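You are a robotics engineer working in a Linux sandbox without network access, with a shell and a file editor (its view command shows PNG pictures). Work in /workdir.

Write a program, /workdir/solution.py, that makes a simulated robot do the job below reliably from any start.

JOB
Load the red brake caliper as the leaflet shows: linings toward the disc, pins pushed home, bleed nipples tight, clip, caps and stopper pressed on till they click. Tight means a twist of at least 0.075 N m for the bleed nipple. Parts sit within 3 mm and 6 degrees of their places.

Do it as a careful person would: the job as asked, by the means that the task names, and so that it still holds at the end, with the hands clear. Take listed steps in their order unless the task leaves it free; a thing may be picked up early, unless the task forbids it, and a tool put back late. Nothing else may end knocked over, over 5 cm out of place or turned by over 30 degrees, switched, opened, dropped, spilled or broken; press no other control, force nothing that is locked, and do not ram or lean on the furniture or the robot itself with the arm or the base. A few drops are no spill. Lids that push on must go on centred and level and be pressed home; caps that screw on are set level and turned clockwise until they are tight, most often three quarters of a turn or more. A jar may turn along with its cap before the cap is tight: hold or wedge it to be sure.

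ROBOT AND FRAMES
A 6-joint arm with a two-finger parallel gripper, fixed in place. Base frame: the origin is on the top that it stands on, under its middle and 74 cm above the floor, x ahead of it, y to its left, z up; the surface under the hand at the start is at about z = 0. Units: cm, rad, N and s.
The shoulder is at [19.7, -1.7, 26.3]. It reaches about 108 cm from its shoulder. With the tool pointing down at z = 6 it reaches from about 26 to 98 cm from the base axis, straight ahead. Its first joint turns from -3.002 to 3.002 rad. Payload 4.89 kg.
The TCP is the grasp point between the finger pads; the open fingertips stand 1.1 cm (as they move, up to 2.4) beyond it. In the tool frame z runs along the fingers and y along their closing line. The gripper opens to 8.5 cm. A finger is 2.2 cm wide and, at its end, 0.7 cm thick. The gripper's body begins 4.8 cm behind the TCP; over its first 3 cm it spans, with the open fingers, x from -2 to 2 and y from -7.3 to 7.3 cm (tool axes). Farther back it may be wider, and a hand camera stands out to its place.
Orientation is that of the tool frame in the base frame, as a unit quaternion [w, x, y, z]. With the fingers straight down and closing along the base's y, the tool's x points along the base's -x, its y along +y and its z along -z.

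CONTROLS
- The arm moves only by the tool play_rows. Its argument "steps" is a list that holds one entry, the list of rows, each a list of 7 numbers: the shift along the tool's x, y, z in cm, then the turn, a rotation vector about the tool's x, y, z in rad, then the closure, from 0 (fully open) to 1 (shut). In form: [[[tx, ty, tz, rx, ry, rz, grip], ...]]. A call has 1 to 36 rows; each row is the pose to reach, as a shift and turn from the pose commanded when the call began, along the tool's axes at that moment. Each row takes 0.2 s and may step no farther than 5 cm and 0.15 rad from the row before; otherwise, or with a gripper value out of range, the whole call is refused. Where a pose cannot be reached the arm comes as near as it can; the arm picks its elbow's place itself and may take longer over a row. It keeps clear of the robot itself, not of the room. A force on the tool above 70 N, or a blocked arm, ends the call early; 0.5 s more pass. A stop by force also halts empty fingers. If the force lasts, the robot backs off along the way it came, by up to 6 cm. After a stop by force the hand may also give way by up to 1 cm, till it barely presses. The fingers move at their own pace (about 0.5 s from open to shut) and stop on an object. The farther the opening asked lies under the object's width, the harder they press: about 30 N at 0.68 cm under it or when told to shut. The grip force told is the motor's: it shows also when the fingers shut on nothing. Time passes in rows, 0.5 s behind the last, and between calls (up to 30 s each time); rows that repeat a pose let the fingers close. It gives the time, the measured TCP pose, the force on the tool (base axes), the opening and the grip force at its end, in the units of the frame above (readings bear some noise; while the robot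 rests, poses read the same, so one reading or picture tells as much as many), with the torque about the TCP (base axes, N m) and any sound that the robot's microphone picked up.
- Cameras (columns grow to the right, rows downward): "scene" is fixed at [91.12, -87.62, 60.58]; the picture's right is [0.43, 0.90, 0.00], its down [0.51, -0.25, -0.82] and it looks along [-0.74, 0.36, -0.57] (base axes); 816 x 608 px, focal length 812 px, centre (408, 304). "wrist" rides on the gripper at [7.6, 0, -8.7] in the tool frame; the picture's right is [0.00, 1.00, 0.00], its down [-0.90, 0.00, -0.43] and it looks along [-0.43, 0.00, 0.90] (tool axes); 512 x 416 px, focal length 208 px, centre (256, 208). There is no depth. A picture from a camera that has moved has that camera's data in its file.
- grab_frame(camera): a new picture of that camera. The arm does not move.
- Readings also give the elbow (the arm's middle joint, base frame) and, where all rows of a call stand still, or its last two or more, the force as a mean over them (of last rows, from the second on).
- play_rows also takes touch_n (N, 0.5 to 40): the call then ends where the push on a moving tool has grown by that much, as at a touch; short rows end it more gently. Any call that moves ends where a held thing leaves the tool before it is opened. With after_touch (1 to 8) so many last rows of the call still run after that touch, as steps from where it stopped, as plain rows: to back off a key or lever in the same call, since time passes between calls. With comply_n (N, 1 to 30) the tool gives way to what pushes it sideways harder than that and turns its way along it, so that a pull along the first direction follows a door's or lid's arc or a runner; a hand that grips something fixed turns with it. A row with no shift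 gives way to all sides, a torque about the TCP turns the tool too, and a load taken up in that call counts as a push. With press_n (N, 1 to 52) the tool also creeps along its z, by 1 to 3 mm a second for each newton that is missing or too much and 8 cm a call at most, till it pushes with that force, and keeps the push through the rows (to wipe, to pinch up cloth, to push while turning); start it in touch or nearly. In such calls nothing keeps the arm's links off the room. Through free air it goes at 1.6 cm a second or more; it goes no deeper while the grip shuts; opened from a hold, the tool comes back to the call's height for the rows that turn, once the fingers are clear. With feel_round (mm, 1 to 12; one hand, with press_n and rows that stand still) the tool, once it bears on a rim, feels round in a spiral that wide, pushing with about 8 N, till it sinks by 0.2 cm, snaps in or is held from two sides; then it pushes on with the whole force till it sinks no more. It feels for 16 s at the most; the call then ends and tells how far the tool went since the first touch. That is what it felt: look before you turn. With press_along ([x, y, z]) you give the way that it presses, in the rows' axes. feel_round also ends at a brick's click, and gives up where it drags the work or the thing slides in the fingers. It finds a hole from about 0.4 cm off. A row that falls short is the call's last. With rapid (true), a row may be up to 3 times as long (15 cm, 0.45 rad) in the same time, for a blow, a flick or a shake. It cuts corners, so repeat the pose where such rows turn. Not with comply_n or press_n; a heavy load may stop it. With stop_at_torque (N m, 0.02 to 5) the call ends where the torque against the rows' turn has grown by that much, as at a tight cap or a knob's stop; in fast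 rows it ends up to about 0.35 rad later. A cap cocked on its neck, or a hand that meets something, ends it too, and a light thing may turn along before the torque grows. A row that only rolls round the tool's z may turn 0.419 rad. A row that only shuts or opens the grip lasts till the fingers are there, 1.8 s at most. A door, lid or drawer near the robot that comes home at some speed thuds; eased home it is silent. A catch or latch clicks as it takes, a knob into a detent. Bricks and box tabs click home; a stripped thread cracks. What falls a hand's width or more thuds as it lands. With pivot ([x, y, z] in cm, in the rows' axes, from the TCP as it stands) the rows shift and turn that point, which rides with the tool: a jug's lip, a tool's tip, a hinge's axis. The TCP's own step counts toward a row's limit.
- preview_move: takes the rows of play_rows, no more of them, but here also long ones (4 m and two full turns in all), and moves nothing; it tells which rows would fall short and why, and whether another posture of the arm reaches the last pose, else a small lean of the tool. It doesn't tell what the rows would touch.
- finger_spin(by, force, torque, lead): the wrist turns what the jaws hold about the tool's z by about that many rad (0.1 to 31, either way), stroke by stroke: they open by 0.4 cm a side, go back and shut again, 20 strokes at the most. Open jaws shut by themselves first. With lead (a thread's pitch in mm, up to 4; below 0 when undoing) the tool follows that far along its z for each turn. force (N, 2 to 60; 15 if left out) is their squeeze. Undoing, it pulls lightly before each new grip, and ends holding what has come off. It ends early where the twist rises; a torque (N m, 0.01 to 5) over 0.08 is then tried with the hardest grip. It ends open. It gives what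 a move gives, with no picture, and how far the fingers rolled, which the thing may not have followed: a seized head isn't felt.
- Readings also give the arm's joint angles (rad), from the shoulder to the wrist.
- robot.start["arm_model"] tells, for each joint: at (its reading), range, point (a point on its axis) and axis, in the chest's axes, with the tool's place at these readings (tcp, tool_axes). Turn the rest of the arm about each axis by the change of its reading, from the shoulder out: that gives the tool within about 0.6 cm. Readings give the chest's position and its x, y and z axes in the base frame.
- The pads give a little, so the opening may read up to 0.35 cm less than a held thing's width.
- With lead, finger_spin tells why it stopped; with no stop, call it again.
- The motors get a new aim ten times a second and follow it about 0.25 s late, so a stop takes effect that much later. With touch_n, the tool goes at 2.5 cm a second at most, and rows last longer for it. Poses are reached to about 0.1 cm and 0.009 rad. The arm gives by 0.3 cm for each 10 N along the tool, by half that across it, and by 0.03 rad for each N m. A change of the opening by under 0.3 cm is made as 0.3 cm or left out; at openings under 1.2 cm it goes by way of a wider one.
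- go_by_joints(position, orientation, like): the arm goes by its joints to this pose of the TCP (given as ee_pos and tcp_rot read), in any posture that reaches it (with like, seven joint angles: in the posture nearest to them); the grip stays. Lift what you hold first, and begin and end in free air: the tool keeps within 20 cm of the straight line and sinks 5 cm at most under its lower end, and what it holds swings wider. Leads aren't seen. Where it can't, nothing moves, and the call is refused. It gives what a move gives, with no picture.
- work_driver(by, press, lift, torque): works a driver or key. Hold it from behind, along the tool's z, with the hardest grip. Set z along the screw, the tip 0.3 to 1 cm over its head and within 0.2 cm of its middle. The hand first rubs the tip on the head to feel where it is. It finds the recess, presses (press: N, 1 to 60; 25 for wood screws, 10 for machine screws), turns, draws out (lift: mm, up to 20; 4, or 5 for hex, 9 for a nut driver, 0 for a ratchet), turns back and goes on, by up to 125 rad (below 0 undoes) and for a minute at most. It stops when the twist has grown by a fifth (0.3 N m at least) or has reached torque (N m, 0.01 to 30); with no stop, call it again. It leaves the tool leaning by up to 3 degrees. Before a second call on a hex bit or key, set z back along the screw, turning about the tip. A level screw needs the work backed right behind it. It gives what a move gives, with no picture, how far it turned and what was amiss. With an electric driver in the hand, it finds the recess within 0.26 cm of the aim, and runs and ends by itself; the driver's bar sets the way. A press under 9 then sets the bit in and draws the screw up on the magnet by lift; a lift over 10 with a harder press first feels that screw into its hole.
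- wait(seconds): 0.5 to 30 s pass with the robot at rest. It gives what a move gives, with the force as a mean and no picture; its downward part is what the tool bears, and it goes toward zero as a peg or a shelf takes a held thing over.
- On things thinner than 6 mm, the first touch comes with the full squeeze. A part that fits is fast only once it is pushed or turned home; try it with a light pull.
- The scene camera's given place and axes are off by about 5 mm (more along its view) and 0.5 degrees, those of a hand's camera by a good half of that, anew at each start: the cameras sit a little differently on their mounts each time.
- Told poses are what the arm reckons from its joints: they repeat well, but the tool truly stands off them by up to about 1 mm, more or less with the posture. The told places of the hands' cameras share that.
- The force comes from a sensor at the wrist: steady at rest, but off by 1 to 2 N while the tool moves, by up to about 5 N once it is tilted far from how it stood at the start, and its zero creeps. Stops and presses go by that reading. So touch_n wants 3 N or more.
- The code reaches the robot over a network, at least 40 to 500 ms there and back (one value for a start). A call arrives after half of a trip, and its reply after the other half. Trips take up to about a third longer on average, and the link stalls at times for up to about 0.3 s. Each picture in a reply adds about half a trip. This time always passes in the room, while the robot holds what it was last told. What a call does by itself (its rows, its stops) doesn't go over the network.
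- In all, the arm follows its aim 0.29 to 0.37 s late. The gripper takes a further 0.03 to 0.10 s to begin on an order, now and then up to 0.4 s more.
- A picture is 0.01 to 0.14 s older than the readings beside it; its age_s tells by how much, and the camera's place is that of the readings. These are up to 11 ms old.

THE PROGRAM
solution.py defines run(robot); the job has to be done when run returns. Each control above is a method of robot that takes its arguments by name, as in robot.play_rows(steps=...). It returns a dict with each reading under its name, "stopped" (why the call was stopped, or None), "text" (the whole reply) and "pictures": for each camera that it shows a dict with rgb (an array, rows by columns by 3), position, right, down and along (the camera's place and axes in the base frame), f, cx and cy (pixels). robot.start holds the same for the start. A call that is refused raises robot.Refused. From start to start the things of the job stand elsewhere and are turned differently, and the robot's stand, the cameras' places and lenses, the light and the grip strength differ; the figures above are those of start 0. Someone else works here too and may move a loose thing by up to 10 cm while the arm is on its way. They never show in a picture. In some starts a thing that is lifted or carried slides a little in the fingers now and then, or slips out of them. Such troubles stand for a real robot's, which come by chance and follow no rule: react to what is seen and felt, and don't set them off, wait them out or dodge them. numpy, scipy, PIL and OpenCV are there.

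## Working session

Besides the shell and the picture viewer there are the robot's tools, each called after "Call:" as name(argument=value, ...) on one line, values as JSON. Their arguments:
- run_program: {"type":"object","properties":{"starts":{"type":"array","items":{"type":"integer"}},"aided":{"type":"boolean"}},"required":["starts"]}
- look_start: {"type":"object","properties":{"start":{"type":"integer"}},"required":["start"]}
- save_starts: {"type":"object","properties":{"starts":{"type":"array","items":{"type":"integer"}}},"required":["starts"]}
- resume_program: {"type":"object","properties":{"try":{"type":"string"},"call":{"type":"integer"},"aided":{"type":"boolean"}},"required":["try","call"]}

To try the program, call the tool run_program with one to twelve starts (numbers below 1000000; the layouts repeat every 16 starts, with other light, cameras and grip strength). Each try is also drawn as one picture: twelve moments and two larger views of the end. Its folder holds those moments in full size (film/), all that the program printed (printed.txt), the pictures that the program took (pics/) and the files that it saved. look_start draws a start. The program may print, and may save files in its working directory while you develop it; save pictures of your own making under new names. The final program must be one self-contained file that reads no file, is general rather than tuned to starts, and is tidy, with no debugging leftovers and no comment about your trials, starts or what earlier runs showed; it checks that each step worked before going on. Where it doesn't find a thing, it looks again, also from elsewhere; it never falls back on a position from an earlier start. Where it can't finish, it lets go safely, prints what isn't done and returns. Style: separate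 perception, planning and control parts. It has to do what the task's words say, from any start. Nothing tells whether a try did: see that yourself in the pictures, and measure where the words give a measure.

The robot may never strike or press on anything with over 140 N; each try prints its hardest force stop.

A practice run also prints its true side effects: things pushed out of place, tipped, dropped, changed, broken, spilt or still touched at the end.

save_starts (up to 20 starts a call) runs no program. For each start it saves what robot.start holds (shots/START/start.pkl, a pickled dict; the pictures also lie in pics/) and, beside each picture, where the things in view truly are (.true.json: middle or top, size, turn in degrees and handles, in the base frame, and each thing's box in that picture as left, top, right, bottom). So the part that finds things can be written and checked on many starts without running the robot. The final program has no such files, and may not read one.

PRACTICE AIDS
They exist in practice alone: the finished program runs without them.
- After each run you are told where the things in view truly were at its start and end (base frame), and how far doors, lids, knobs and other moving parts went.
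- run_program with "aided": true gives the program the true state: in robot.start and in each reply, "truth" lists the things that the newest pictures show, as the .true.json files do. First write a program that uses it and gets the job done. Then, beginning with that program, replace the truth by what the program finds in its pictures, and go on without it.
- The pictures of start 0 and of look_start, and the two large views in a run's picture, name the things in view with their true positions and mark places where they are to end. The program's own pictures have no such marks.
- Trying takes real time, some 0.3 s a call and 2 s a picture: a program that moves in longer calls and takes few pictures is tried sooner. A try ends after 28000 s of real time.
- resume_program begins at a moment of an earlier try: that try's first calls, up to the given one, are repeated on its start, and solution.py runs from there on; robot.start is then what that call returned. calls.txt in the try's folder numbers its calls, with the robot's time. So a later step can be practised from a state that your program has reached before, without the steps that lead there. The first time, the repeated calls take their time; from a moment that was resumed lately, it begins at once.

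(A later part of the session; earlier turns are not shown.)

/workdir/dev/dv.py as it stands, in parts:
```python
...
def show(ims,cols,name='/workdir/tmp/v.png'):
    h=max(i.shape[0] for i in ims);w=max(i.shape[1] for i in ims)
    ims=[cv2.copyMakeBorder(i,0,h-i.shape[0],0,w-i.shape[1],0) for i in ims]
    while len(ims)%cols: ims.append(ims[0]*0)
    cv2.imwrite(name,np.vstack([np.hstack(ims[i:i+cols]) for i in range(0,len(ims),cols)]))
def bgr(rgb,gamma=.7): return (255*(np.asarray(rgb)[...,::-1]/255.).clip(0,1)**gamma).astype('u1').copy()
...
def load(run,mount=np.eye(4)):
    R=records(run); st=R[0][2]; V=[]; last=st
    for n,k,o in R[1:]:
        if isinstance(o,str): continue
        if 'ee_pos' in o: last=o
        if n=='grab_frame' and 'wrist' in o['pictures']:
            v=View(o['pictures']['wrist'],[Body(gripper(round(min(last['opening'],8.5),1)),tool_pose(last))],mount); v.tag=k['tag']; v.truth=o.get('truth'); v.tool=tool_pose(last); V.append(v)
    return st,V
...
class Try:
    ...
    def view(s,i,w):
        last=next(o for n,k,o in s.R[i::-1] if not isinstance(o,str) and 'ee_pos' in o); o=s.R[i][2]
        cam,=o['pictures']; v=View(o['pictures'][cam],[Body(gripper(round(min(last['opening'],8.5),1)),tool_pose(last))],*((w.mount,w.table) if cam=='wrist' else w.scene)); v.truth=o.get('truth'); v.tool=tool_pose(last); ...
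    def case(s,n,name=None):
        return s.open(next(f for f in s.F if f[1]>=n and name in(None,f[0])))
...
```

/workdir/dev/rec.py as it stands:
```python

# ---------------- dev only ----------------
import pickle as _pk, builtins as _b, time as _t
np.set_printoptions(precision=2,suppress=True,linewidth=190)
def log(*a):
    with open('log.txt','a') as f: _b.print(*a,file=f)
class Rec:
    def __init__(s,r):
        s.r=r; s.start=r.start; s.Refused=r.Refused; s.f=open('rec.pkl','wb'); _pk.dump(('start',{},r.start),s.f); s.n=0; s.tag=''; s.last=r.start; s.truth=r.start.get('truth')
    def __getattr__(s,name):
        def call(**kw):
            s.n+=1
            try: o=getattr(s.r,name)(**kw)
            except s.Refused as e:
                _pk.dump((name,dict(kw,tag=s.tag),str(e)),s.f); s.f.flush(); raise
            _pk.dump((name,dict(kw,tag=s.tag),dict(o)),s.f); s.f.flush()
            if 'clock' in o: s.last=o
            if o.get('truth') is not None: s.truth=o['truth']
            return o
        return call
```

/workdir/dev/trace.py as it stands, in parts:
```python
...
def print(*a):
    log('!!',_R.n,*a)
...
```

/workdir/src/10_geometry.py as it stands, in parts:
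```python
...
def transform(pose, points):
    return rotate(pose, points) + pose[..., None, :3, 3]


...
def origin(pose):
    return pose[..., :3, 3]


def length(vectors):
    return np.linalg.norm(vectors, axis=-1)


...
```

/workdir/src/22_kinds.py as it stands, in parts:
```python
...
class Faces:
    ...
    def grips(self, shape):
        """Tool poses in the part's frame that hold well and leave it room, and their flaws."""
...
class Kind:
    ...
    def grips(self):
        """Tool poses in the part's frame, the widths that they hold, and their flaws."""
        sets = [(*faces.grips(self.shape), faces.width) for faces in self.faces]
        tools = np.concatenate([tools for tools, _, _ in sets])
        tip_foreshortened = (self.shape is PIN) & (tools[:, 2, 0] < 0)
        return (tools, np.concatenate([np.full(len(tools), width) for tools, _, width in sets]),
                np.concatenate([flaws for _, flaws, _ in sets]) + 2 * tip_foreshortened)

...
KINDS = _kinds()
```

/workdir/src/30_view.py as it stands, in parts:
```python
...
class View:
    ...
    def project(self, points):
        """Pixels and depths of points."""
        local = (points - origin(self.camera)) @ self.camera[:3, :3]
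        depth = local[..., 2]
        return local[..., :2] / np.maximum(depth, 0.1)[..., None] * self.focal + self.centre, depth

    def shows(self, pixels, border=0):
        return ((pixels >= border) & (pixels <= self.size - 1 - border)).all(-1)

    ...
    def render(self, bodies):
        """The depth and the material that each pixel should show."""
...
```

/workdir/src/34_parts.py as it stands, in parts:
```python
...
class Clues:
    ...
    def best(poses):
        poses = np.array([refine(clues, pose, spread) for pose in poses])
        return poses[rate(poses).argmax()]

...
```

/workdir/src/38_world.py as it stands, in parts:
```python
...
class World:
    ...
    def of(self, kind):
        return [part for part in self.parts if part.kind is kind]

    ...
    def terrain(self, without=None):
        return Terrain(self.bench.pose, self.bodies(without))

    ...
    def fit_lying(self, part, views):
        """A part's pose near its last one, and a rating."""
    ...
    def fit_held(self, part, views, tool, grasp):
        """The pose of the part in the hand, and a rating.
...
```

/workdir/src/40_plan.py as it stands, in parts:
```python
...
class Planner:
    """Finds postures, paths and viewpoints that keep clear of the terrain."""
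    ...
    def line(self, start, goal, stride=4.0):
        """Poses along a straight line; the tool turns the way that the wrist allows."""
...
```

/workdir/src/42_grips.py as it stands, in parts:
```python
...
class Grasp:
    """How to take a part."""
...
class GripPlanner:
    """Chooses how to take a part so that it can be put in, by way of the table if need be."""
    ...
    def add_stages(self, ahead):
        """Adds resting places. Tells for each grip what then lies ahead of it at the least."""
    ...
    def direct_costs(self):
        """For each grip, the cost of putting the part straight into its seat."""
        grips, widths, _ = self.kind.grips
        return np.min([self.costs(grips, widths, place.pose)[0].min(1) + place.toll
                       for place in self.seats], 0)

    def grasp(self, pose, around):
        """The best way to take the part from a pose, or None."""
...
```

```bash
cd /workdir; for s in 0 6; do cat runs/021_start$s/printed.txt | tail -n 5; tail -n 3 runs/021_start$s/log.txt| cut -c1-150; tail -n 2 runs/021_start$s/calls.txt | cut -c1-200; done; cd dev; cat > _t.py <<'E'
from dv import *
import resource,tracemalloc
def rss(): return resource.getrusage(resource.RUSAGE_SELF).ru_maxrss/1e3
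T=Try('021_start13'); print('base',rss()); tracemalloc.start()
def peak(t): print(t,'%.0f MB'%(tracemalloc.get_traced_memory()[1]/1e6),'rss',rss()); tracemalloc.reset_peak()
w,p,V,a,o=T.case(30,'fit_lying'); pl=Planner(T.R[0][2]); peak('setup')
w.fit_lying(p,V); peak('lying')
for k in KINDS: t0=time.time(); k.grips; peak('grips %s %d %.1fs'%(k.name,len(k.grips[0]),time.time()-t0))
G=GripPlanner(pl,w,p); g=G.grasp(p.pose,w.terrain()); peak('grasp')
p=w.of(KINDS[4])[0]; G=GripPlanner(pl,w,p); t0=time.time(); G.add_stages(G.direct_costs()); peak('stages %.1f'%(time.time()-t0))
w,p,V,a,o=T.case(30,'fit_held'); w.fit_held(p,V,a[0],Grasp(**a[1])); peak('held')
E
python3 _t.py
```

```text
  31 candidates cap [ 7.1 -6.6  1.3] 0.45 [1.8 1.5 2.2] 0.16 [-0.6  1.6  2.5] 0.10
surveyed 31 t=52 leaflet [10.23 20.8  -0.03]
  37 fit_lying pad [-18.51  -4.15   4.05] z [-0.   -0.01  1.  ] r=0.7 moved 0.05 1deg truth-est [-0.04  0.01 -0.05] t2
36 62.4 s play_rows
37 63.1 s grab_frame
  33 candidates cap [29.2 16.   0.7] 0.53
surveyed 33 t=48 leaflet [13.24 20.32  0.04]
  39 fit_lying pad [-18.5   -4.15   4.05] z [ 0.   -0.01  1.  ] r=0.71 moved 0.05 1deg truth-est [-0.05  0.01 -0.05] t2
38 57.2 s play_rows
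39 57.8 s grab_frame
base 134.036
setup 7 MB rss 144.76
lying 102 MB rss 264.1
grips pad 13068 6.9s 901 MB rss 1111.024
grips shim 4001 2.4s 832 MB rss 1111.024
grips pin 1831 0.6s 55 MB rss 1111.024
grips clip 2413 1.2s 83 MB rss 1111.024
grips bleed nipple 1192 0.7s 47 MB rss 1111.024
grips cap 1190 0.4s 71 MB rss 1111.024
grips stopper 1204 0.5s 58 MB rss 1111.024
grasp 249 MB rss 1111.024
stages 9.2 515 MB rss 1111.024
held 98 MB rss 1111.024
```

```bash
cd /workdir/dev; cat > _t.py <<'E'
from dv import *
ims=[]
for run in ('021_start10','021_start7'):
    T=Try(run); w,p,V,a,o=T.case(30,'fit_lying')
    ids=[i for i,(n,k,o) in enumerate(T.R) if n=='grab_frame' and 'wrist' in o['pictures']]
    g=np.moveaxis(np.mgrid[-60:60:.16,-45:40:.16,:1],0,-1)[:,:,0]; P=transform(w.bench.pose,g); acc=np.zeros(g.shape[:2]+(3,)); best=np.zeros(g.shape[:2])
    for i in ids[:16]+ids[-40:]+[1]:
        v=T.view(i,w); px,d=v.project(P); m=v.render(v.hand)[1]; x,y=np.float32(px[...,0]),np.float32(px[...,1])
        ok=v.shows(px,1)&(d>3)&(cv2.remap(cv2.dilate(m,np.ones((9,9),'u1')),x,y,0)!=HAND)
        q=ok*(origin(v.camera)[2]/length(P-origin(v.camera)))**2*(1 if i<34 else .3); s=q>best; best[s]=q[s]; acc[s]=cv2.remap(v.rgb,x,y,1)[s]
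    im=bgr(acc.transpose(1,0,2)[::-1])
    for u in range(-50,60,10): cv2.putText(im,str(u),(int((u+60)/.16),520),0,.4,(0,255,255)); cv2.line(im,(int((u+60)/.16),505),(int((u+60)/.16),531),(0,255,255))
    for u in range(-40,40,10): cv2.putText(im,'_'+str(u),(0,int((40-u)/.16)),0,.4,(0,255,255))
    ims.append(im)
show(ims,2)
E
python3 _t.py
```

```text
(no output)
```

View /workdir/tmp/v.png

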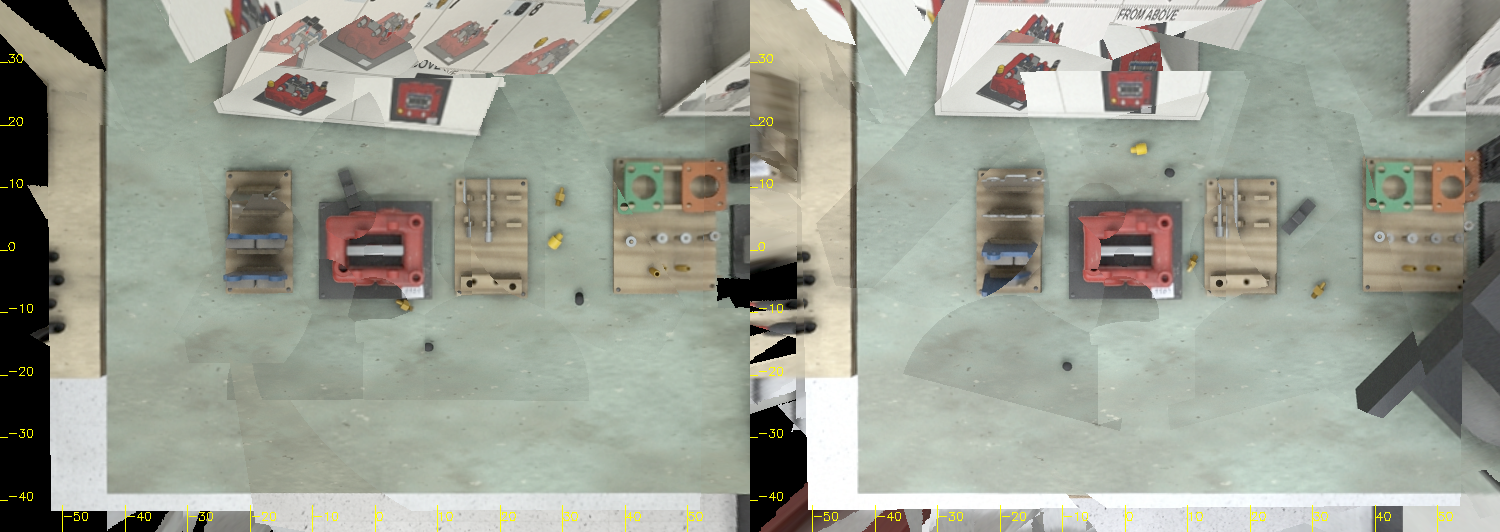

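```bash
cd /workdir; wc -l src/*.py; cat build.sh
```

```text
    29 src/00_head.py
    75 src/10_geometry.py
   204 src/20_models.py
   150 src/22_kinds.py
   100 src/30_view.py
   105 src/32_edges.py
   268 src/34_parts.py
    65 src/36_bench.py
   168 src/38_world.py
   267 src/40_plan.py
   177 src/42_grips.py
   115 src/50_hand.py
   134 src/52_scout.py
   191 src/54_job.py
  2048 total
#!/bin/bash
cd /workdir; if [ "$1" = final ]; then cat src/*.py > solution.py; else cat src/*.py dev/rec.py dev/trace.py $1 > solution.py; fi; python3 -m pyflakes solution.py 2>/dev/null; python3 -c "import ast;ast.parse(open('/workdir/solution.py').read())"
```

```bash
cd /workdir; cat src/00_head.py src/10_geometry.py src/20_models.py src/22_kinds.py
```

```text
"""Loads a brake caliper with pads, shims, pins, clip, bleed nipples, caps and stopper.

The file has five parts: geometry, models, perception, planning and control.
Lengths are in cm, angles in rad, and poses are 4 x 4 matrices in the base frame.
"""
import copy
import itertools
from dataclasses import dataclass, field, replace
from functools import cached_property, lru_cache

import cv2
import numpy as np
from scipy import ndimage
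from scipy.spatial import ConvexHull
from scipy.spatial.transform import Rotation


class Trouble(Exception):
    """A step did not go as planned."""


class Lost(Trouble):
    """A part cannot be found."""


class Slipped(Trouble):
    """The part in hand has left the fingers."""


# ======================================================================================
# Geometry
# ======================================================================================

X, Y, Z = np.eye(3)
DEG = np.pi / 180


def rigid(rotation=np.eye(3), position=(0, 0, 0)):
    """Poses from rotations and positions; leading axes broadcast."""
    rotation, position = np.asarray(rotation, float), np.asarray(position, float)
    pose = np.zeros(np.broadcast_shapes(rotation.shape[:-2], position.shape[:-1]) + (4, 4))
    pose[..., :3, :3], pose[..., :3, 3], pose[..., 3, 3] = rotation, position, 1
    return pose


def shift(*position):
    return rigid(position=position if len(position) == 3 else position[0])


def twist(vector):
    """Poses from six numbers each: a shift and a rotation vector."""
    vector = np.asarray(vector, float)
    rotation = Rotation.from_rotvec(vector[..., 3:].reshape(-1, 3)).as_matrix()
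    return rigid(rotation.reshape(vector.shape[:-1] + (3, 3)), vector[..., :3])


def untwist(pose):
    rotation = Rotation.from_matrix(pose[..., :3, :3].reshape(-1, 3, 3)).as_rotvec()
    return np.concatenate([pose[..., :3, 3], rotation.reshape(pose.shape[:-2] + (3,))], -1)


def turn(axis, angle):
    return twist(np.multiply.outer(angle, np.r_[0, 0, 0, axis]))


def inverse(pose):
    rotation = np.swapaxes(pose[..., :3, :3], -1, -2)
    return rigid(rotation, -(rotation @ pose[..., :3, 3:])[..., 0])


def rotate(pose, vectors):
    return vectors @ np.swapaxes(pose[..., :3, :3], -1, -2)


def transform(pose, points):
    return rotate(pose, points) + pose[..., None, :3, 3]


def nudge(pose, vector):
    """The pose shifted and turned about its own origin, along the base axes."""
    step = twist(vector)
    return rigid(step[..., :3, :3] @ pose[..., :3, :3], step[..., :3, 3] + pose[..., :3, 3])


def origin(pose):
    return pose[..., :3, 3]


def length(vectors):
    return np.linalg.norm(vectors, axis=-1)


def unit(vectors):
    return vectors / np.maximum(length(vectors), 1e-9)[..., None]


def dot(a, b):
    return (a * b).sum(-1)


def circle(count):
    return np.arange(count) * 2 * np.pi / count


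# ======================================================================================
# Models: every thing is a set of convex solids
# ======================================================================================

(TABLE, RED, PLATE, WOOD, PAPER, BLUE, LINING, STEEL, MIRROR, SPRING, BRASS, RUBBER, YELLOW,
 HAND) = range(14)


class Solid:
    """A convex piece of one material. The edges of a sharp one can be traced in pictures."""

    def __init__(self, corners, material, sharp=True):
        self.corners, self.material, self.sharp = np.array(corners, float), material, sharp
        self.hull = ConvexHull(self.corners)
        self.planes = np.unique(self.hull.equations.round(6) + 0.0, axis=0)

    def holds(self, points, margin):
        return (points @ self.planes[:, :3].T + self.planes[:, 3]).max(-1) < margin

    def edge_samples(self, spacing):
        """Rows of point, tangent, the normals of the two faces, and length."""
        hull, rows = self.hull, []
        for face, others in enumerate(hull.neighbors):
            for corner, other in enumerate(others):
                normals = hull.equations[[face, other], :3]
                if face < other and normals[0] @ normals[1] < 0.9999:
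                    a, b = self.corners[np.delete(hull.simplices[face], corner)]
                    count = int(np.ceil(length(b - a) / spacing))
                    rows += [np.r_[a + (b - a) * t, unit(b - a), *normals, length(b - a) / count]
                             for t in (np.arange(count) + 0.5) / count]
        return np.array(rows)

    def skin_samples(self, spacing):
        """Rows of point, normal and material, spread evenly over the faces."""
        a, b, c = np.moveaxis(self.corners[self.hull.simplices], 1, 0)
        areas = np.cumsum(length(np.cross(b - a, c - a)) / 2)
        steps = np.arange(0.5, areas[-1] / spacing ** 2)
        face = np.searchsorted(areas, steps * spacing ** 2)
        s, t = np.sqrt(steps * 0.754878 % 1)[:, None], (steps * 0.569840 % 1)[:, None]
        points = (1 - s) * a[face] + s * (1 - t) * b[face] + s * t * c[face]
        return np.c_[points, self.hull.equations[face, :3], np.full(len(face), self.material)]


def box(xs, ys, zs, material, sharp=True):
    return Solid(list(itertools.product(xs, ys, zs)), material, sharp)


def ring(centre, axis, radius, sides=20):
    first = X if axis[0] == 0 else Y
    return np.add(centre, radius * rotate(turn(axis, circle(sides)), first))


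def rod(start, axis, size, radius, material, sides=20, end_radius=None, sharp=True):
    end = ring(np.add(start, size * axis), axis, end_radius or radius, sides)
    return Solid(np.r_[ring(start, axis, radius, sides), end], material, sharp)


def hole(centre, axis, radius, sides=20):
    """Edge samples for the rim of a hole in a face whose normal is the axis."""
    points = ring(centre, axis, radius, sides)
    return np.c_[points, unit(np.cross(axis, points - centre)), np.tile(axis, (sides, 2)),
                 np.full(sides, 2 * np.pi * radius / sides), np.ones(sides)]


class Shape:
    """The solids of one rigid thing, with samples of its edges and of its skin."""

    def __init__(self, solids, holes=(), spacing=0.2, creases=True):
        self.solids, self.holes, self.spacing, self.creases = solids, holes, spacing, creases
        self.corners = np.concatenate([solid.corners for solid in solids])
        self.radius = length(self.corners).max()
        self.round = max(np.ptp(self.corners[:, :2], axis=0)) < 2

    def _exposed(self, solid, rows):
        buried = [other.holds(rows[:, :3], 0.01) for other in self.solids if other is not solid]
        return rows[~np.any(buried, axis=0)] if buried else rows

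    @cached_property
    def edges(self):
        """Edge samples; the last column tells whether an edge shows off the outline, too."""
        rows = np.concatenate([self._exposed(solid, solid.edge_samples(self.spacing))
                               for solid in self.solids if solid.sharp])
        crease = self.creases & (dot(rows[:, 6:9], rows[:, 9:12]) < 0.7)
        if not self.creases:
            rows, crease = rows[rows[:, 2] > 0.05], crease[rows[:, 2] > 0.05]
        return np.concatenate([np.c_[rows, crease], *self.holes])

    @cached_property
    def feet(self):
        """Points on which the thing may rest."""
        outer = self.corners[ConvexHull(self.corners).vertices]
        return np.r_[outer[::len(outer) // 40 + 1], self.skin[::len(self.skin) // 30, :3]]

    @cached_property
    def skin(self):
        return np.concatenate([self._exposed(solid, solid.skin_samples(self.spacing))
                               for solid in self.solids])


# The bench frame lies under the caliper's middle: x toward the pin board, y toward the leaflet.
NIPPLE_PORTS, STOPPER_PORT, PORT_TOP = [(5.5, 3.7), (5.5, -3.7)], (-5.5, -3.7), 7.22
RACK_X, PAD_SLOTS, SHIM_SLOTS = -18.5, (-4.1, 0.7), (5.7, 9.9)
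PIN_RESTS, HOLDER_HOLES = (15, 18.6), [(x, -4.8, 2.1) for x in (15, 18.5, 22)]


def _caliper():
    solids = [box((-9, 9), (-7.8, 7.8), (0, 0.6), PLATE),
              box((4.2, 7.8), (-7.5, -5.3), (0.6, 0.62), PAPER, False),
              box((-3.9, 3.9), (-0.58, 0.58), (0.6, 5.4), STEEL)]
    for s in (-1, 1):
        solids += [box((-6.5, 6.5), (2.4 * s, 5.1 * s), (0.6, 6.2), RED, False),
                   box((4 * s, 6.5 * s), (-2.4, 2.4), (0.6, 6.2), RED, False)]
        for x in (-2.4, 2.4):
            solids += [rod((x * 0.85, 5.1 * s, 3.6), s * Y, 0.55, 1.9, RED, 12, sharp=False),
                       rod((x, 2.65 * s, 7.7), s * Y, 0.92, 0.8, RED, 12, sharp=False),
                       box((x - 0.8, x + 0.8), (2.65 * s, 3.57 * s), (6.2, 7.7), RED, False)]
    return solids + [rod((*port, 5), Z, PORT_TOP - 5, 0.95, RED, sharp=False)
                     for port in (*NIPPLE_PORTS, STOPPER_PORT)]


def _rack():
    walls = [(y + s * half, y + s * (half + 0.6)) for s in (-1, 1)
             for slots, half in ((PAD_SLOTS, 0.83), (SHIM_SLOTS, 0.18)) for y in slots]
    return ([box((RACK_X - 5.2, RACK_X + 5.2), (-6.8, 12.8), (0, 0.8), WOOD)]
            + [box((RACK_X - 3.1, RACK_X + 3.1), ys, (0.8, 2.5), WOOD, False) for ys in walls])


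def _pin_board():
    solids = [box((12.7, 24.3), (-7.2, 11.2), (0, 0.8), WOOD),
              box((13.7, 23.3), (-5.8, -3.8), (0.8, 2.1), WOOD, False)]
    for ys in ((4.1, 4.7), (7.9, 8.5)):
        solids += [box((21.1, 23.1), ys, (0.8, 2.2), WOOD, False)]
        for x in PIN_RESTS:
            solids += [box((x - 0.9, x + 0.9), ys, (0.8, 2), WOOD, False)]
            solids += [box((x + 0.35 * s, x + 0.9 * s), ys, (2, 2.5), WOOD, False) for s in (-1, 1)]
    return solids


def _eared_plate(front, back, bottom, material, *extras):
    """What pads and shims share: a plate with two pierced ears."""
    def slab(outline):
        return Solid([(x, y, bottom + z) for x, _, z in outline for y in (front, back)], material)

    solids = [slab([(s * x, 0, z) for s in (-1, 1)
                    for x, z in ((3.65, 0), (3.9, 0.25), (3.9, 4.95), (3.65, 5.2))])]
    solids += [slab([*ring((x, 0, 5.7), Y, 0.8), (x - 0.8, 0, 5.1), (x + 0.8, 0, 5.1)])
               for x in (-2.4, 2.4)]
    holes = [hole((x, y, bottom + 5.7), side * Y, 0.5, 12)
             for x in (-2.4, 2.4) for y, side in ((front, -1), (back, 1))]
    return Shape(solids + list(extras), holes, 0.4)


BENCH = Shape(_caliper() + _rack() + _pin_board(),
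              [hole((*port, PORT_TOP), Z, 0.57) for port in (*NIPPLE_PORTS, STOPPER_PORT)]
              + [hole(centre, Z, 0.515) for centre in HOLDER_HOLES], 0.6, creases=False)
LEAFLET = Shape([Solid([(x, y, z) for x in (-21, 21) for y, z in ((0, 0), (14, 26.5), (19.3, 0))],
                       PAPER)], spacing=2)
LEAFLET_ZONE = Shape([Solid([(x, y, z) for x in (-35, 35)
                             for y, z in ((14, 0), (28, 26.5), (40, 0))], PAPER)])
PAGE = unit(np.array([0, 14, 26.5]))
PAD = _eared_plate(0.25, 0.75, -3.25, BLUE, *[
    box((0.1 * s, 3.62 * s), (-0.75, 0.25), (-3.05, 1.75), LINING) for s in (-1, 1)])
SHIM = _eared_plate(-0.1, 0.1, -3.8, MIRROR, box((-1.1, 1.1), (-0.1, 0.1), (1.3, 3.8), MIRROR))
PIN = Shape([rod((0, 0, 3.2), Z, 1.4, 0.6, STEEL), rod((0, 0, -4), Z, 7.2, 0.3, STEEL),
             rod((0, 0, -4), -Z, 0.6, 0.3, STEEL, end_radius=0.1)], spacing=0.25)
CLIP = Shape([box((-3.1, 3.1), (-0.9, 0.9), (-0.22, -0.1), SPRING),
              box((-0.9, 0.9), (-0.9, 0.9), (-0.1, 0.9), SPRING)]
             + [box((2.85 * s, 3.1 * s), (-0.9, 0.9), (-0.9, -0.22), SPRING) for s in (-1, 1)],
             spacing=0.28)
NIPPLE = Shape([rod((0, 0, -1.5), Z, 1, 0.475, BRASS), rod((0, 0, -0.5), Z, 1, 0.808, BRASS, 6),
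                rod((0, 0, 0.5), Z, 0.95, 0.33, BRASS)])
CAP = Shape([rod((0, 0, -0.72), Z, 1.44, 0.7, RUBBER)])
STOPPER = Shape([rod((0, 0, -1.15), Z, 0.85, 0.48, YELLOW), rod((0, 0, -0.3), Z, 1.45, 0.85, YELLOW)])


def fingertip(opening):
    """How far the fingertips stand beyond the TCP."""
    return np.sqrt(5.75 ** 2 - (opening / 2 - 0.57) ** 2) - 3.3


@lru_cache(maxsize=None)
def gripper(opening):
    """The hand at an opening, in the tool frame."""
    def link(half_width, radius, *joints):
        return Solid(np.concatenate([ring((x, side * y, z), X, radius, 8) for y, z in joints
                                     for x in (-half_width, half_width)]), HAND)

    y, z, share = opening / 2, fingertip(opening), opening / 8.5
    solids = []
    for side in (-1, 1):
        elbow = (5.5 + 0.9 * share, -7 - 1.9 * share)
        solids += [box((-1.1, 1.1), (side * y, side * (y + 0.7)), (z - 3.75, z), HAND),
                   link(0.8, 0.5, (y + 0.7, z - 1.7), (y + 0.95, z - 2.8), (y + 0.9, z - 4.4)),
                   link(1.95, 0.62, (y + 0.75, z - 4.45), (1.32, -7.75)),
                   link(1.35, 0.6, (y + 0.9, z - 4.45), (y + 2.55, z - 5.1)),
                   link(1.35, 0.65, (y + 2.55, z - 5.1), elbow),
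                   link(1.35, 0.65, elbow, (3, -8.3))]
    return Shape(solids + [box((-1.7, 1.7), (-2.6, 2.6), (-9, -5), HAND),
                           rod((0, 0, -6.6), -Z, 2.2, 2.6, HAND, 12, end_radius=3.9),
                           rod((0, 0, -8.8), -Z, 15, 3.9, HAND, 12),
                           box((-5.7, -3), (-1.5, 1.5), (-12, -6), HAND),
                           box((6.3, 9.9), (-1.3, 1.3), (-10.8, -7.2), HAND, False)], spacing=0.5)


@dataclass(frozen=True)
class Faces:
    """Two opposite faces by which a part can be taken.

    They lie in a frame whose y is the closing line; `bearing` holds their extent along its x
    and z, and the fingers are aimed at the anchors.
    """
    frame: np.ndarray
    width: float
    bearing: tuple
    anchors: tuple = ((0, 0),)
    angles: int = 24
    flaw: float = 0
    bite: float = 0.35          # how far inside a finger's outline a touch holds fully

    def grips(self, shape):
        """Tool poses in the part's frame that hold well and leave it room, and their flaws."""
        (x0, x1), (z0, z1) = self.bearing
        face = np.mgrid[x0:x1 + 0.01:0.1, :1, z0:z1 + 0.01:0.1].reshape(3, -1).T
        tip = fingertip(self.width)
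        aims = [shift(x, 0, z) for x, z in self.anchors]
        offsets = [shift(side, 0, depth - tip) for side in np.linspace(-0.75, 0.75, 7)
                   for depth in (0.05, 0.25, 0.42, 0.58, 0.8, 1.1, 1.6)]
        tools = (np.array(aims)[:, None, None] @ turn(Y, circle(self.angles))[:, None]
                 @ np.array(offsets)).reshape(-1, 4, 4)
        x, _, z = np.moveaxis(transform(inverse(tools), face), -1, 0)
        inset = np.minimum(1.1 - np.abs(x), np.minimum(tip - z, 3.5 - tip + z))
        covered = np.clip(1.4 * inset / self.bite - 0.4, 0, 1)
        count = covered.sum(1) + 1e-6
        middle = covered @ face / count[:, None]
        span = np.sqrt(12 * (covered @ dot(face, face) / count - dot(middle, middle)).clip(0))
        flaws = (self.flaw + 4 * (1 - np.minimum(span / min(1.5, np.hypot(x1 - x0, z1 - z0)), 1))
                 + 4 * (1 - covered.max(1)) + 0.5 * (1 - count / count.max())
                 + 0.3 * np.abs(transform(inverse(tools), middle[:, None])[:, 0, 0]))
        good = (span > 0.45) & (covered.max(1) > 0.6)
        tools, flaws = self.frame @ tools[good], flaws[good]
        skin = transform(inverse(tools), shape.skin[::len(shape.skin) // 250 + 1, :3])
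        hand = gripper(self.width + 0.3).solids
        free = ~np.any([solid.holds(skin, 0.1).any(1) for solid in hand], 0)
        return tools[free], flaws[free]


@dataclass(eq=False)
class Kind:
    """A kind of part: how it can be held and laid down, and how it goes into the caliper.

    A gap is a distance before the seat, along the way in.
    """
    name: str
    shape: Shape
    faces: list
    turns: int                  # how many turns about its z leave it the same
    rests: list                 # the poses in which it lies still on a level top
    seats: list                 # its places in the bench frame
    entry: float                # the gap at which it first meets the caliper
    releases: tuple             # the gaps at which the fingers may let go
    crown: float                # where on its z it can be pushed home
    push: float                 # the force that it may need for that
    caught: float = 0.35        # the gap under which it is past any rim
    nudge: float = 4            # the force that it may need till then
    clicks: bool = False
    captive: bool = False       # whether it cannot fall out again once it is caught
    clarity: float = 1          # how well it shows in pictures
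    stores: tuple = ()          # where the bench has racks for it
    lead_in: tuple = (0, 0)     # till which gap it keeps how much farther from the disc
    way: np.ndarray = field(default_factory=lambda: -Z)

    @cached_property
    def grips(self):
        """Tool poses in the part's frame, the widths that they hold, and their flaws."""
        sets = [(*faces.grips(self.shape), faces.width) for faces in self.faces]
        tools = np.concatenate([tools for tools, _, _ in sets])
        tip_foreshortened = (self.shape is PIN) & (tools[:, 2, 0] < 0)
        return (tools, np.concatenate([np.full(len(tools), width) for tools, _, width in sets]),
                np.concatenate([flaws for _, flaws, _ in sets]) + 2 * tip_foreshortened)

    @cached_property
    def symmetries(self):
        return turn(Z, circle(self.turns))


def _kinds():
    same, about, sideways = np.eye(4), turn(Z, np.pi), turn(Z, np.pi / 2)
    face_up, face_down, lying = turn(X, np.pi / 2), turn(X, -np.pi / 2), turn(Y, np.pi / 2)

    def rests(height, *ways):
        return [shift(0, 0, height) @ way for way in ways]

    def waist(width, low, high, aim=0, flaw=0):
        return Faces(shift(0, 0, (low + high) / 2), width,
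                     ((0, 0), ((low - high) / 2, (high - low) / 2)), ((0, aim),), flaw=flaw)

    def ends(width, radius):
        return [Faces(frame, width, ((-radius, radius),) * 2, angles=1, flaw=2)
                for frame in (face_up, face_down)]

    plate = ((0, 1), (0, -2.6), (-3, -0.7), (3, -0.7))
    pad = Kind(
        "pad", PAD,
        [Faces(frame, 1.5, ((-3.5, 3.5), (-3, 1.7)), plate) for frame in (same, about)]
        + [Faces(shift(0, 0.5, 0) @ frame, 7.8, ((-0.2, 0.2), (-3.2, 1.7)), ((0, 0.9), (0, -0.7)),
                 flaw=2) for frame in (sideways, sideways @ about)],
        turns=1, rests=rests(0.75, face_up, face_down),
        seats=[shift(0, -1.38, 5.25) @ about, shift(0, 1.38, 5.25)], entry=4.2,
        releases=(0.4, 0.7, 1.1, 1.6, 2.2), crown=1.95, push=8, caught=2.3, lead_in=(2.6, 0.1),
        captive=True, stores=[shift(RACK_X, y, 4.05) for y in PAD_SLOTS])
    shim = Kind(
        "shim", SHIM,
        [Faces(same, 0.2, ((-1.1, 1.1), (1.4, 3.8)), ((0, 3),)),
         Faces(same, 0.2, ((-3.9, 3.9), (-3.8, 1.4)), plate[1:], flaw=1)],
        turns=2, rests=rests(0.1, face_up),
        seats=[shift(0, y, 5.8) for y in (-2.27, 2.27)], entry=6.5,
        releases=(0.1, 0.5, 1, 1.6, 2.2), crown=3.8, push=8, caught=2.3, lead_in=(4.5, 0.14),
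        captive=True, clarity=0.4, stores=[shift(RACK_X, y, 4.6) for y in SHIM_SLOTS])
    pin = Kind(
        "pin", PIN, [waist(1.2, 3.2, 4.6), waist(0.6, -1, 2.5, flaw=3)], turns=24,
        rests=rests(0.46, turn(Y, 87.7 * DEG)),
        seats=[shift(x, -0.4, 7.7) @ face_up for x in (-2.4, 2.4)], entry=7.8,
        releases=(0.4, 1), crown=4.6, push=14, caught=1.1, nudge=8, way=Y,
        captive=True, clarity=0.7, stores=[shift(x, 6.4, 2.3) @ face_up for x in PIN_RESTS])
    clip = Kind(
        "clip", CLIP,
        [Faces(shift(0, 0, 0.4) @ sideways, 1.8, ((-0.8, 0.8), (-0.5, 0.5))),
         Faces(shift(0, 0, 0.3), 1.8, ((-0.8, 0.8), (-0.5, 0.6)), flaw=1),
         Faces(shift(0, 0, -0.5) @ sideways, 6.2, ((-0.9, 0.9), (-0.4, 0.4)), flaw=3)],
        turns=2, rests=rests(0.9, same, face_up), seats=[shift(0, 0, 8.3)], entry=0.7,
        releases=(0, 0.3), crown=0.9, push=36, clicks=True)
    nipple = Kind(
        "bleed nipple", NIPPLE,
        [waist(1.6, -0.5, 0.5), waist(0.66, 0.5, 1.4, 0.45, 3), waist(0.95, -1.5, -0.5, -0.45, 3),
         *ends(2.95, 0.3)],
        turns=24, rests=rests(0.7, lying),
        seats=[shift(*port, 7.8) for port in NIPPLE_PORTS], entry=0.92,
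        releases=(0.35, 0.5, 0.62), crown=1.45, push=0, caught=0.65)
    cap = Kind(
        "cap", CAP, [waist(1.4, -0.7, 0.7), *ends(1.45, 0.5)], turns=24,
        rests=rests(0.8, same) + rests(0.7, lying),
        seats=[shift(*port, 9.1) for port in NIPPLE_PORTS], entry=0.9, releases=(0, 0.3),
        crown=0.72, push=24, clicks=True)
    stopper = Kind(
        "stopper", STOPPER,
        [waist(1.7, -0.3, 1.1), waist(0.96, -1.1, -0.3, -0.55, 3), *ends(2.3, 0.4)], turns=24,
        rests=rests(0.87, lying), seats=[shift(*STOPPER_PORT, 7.5)], entry=0.87,
        releases=(0.15, 0.3, 0.5), crown=1.15, push=36, caught=0.55, clicks=True)
    return pad, shim, pin, clip, nipple, cap, stopper


KINDS = _kinds()
```

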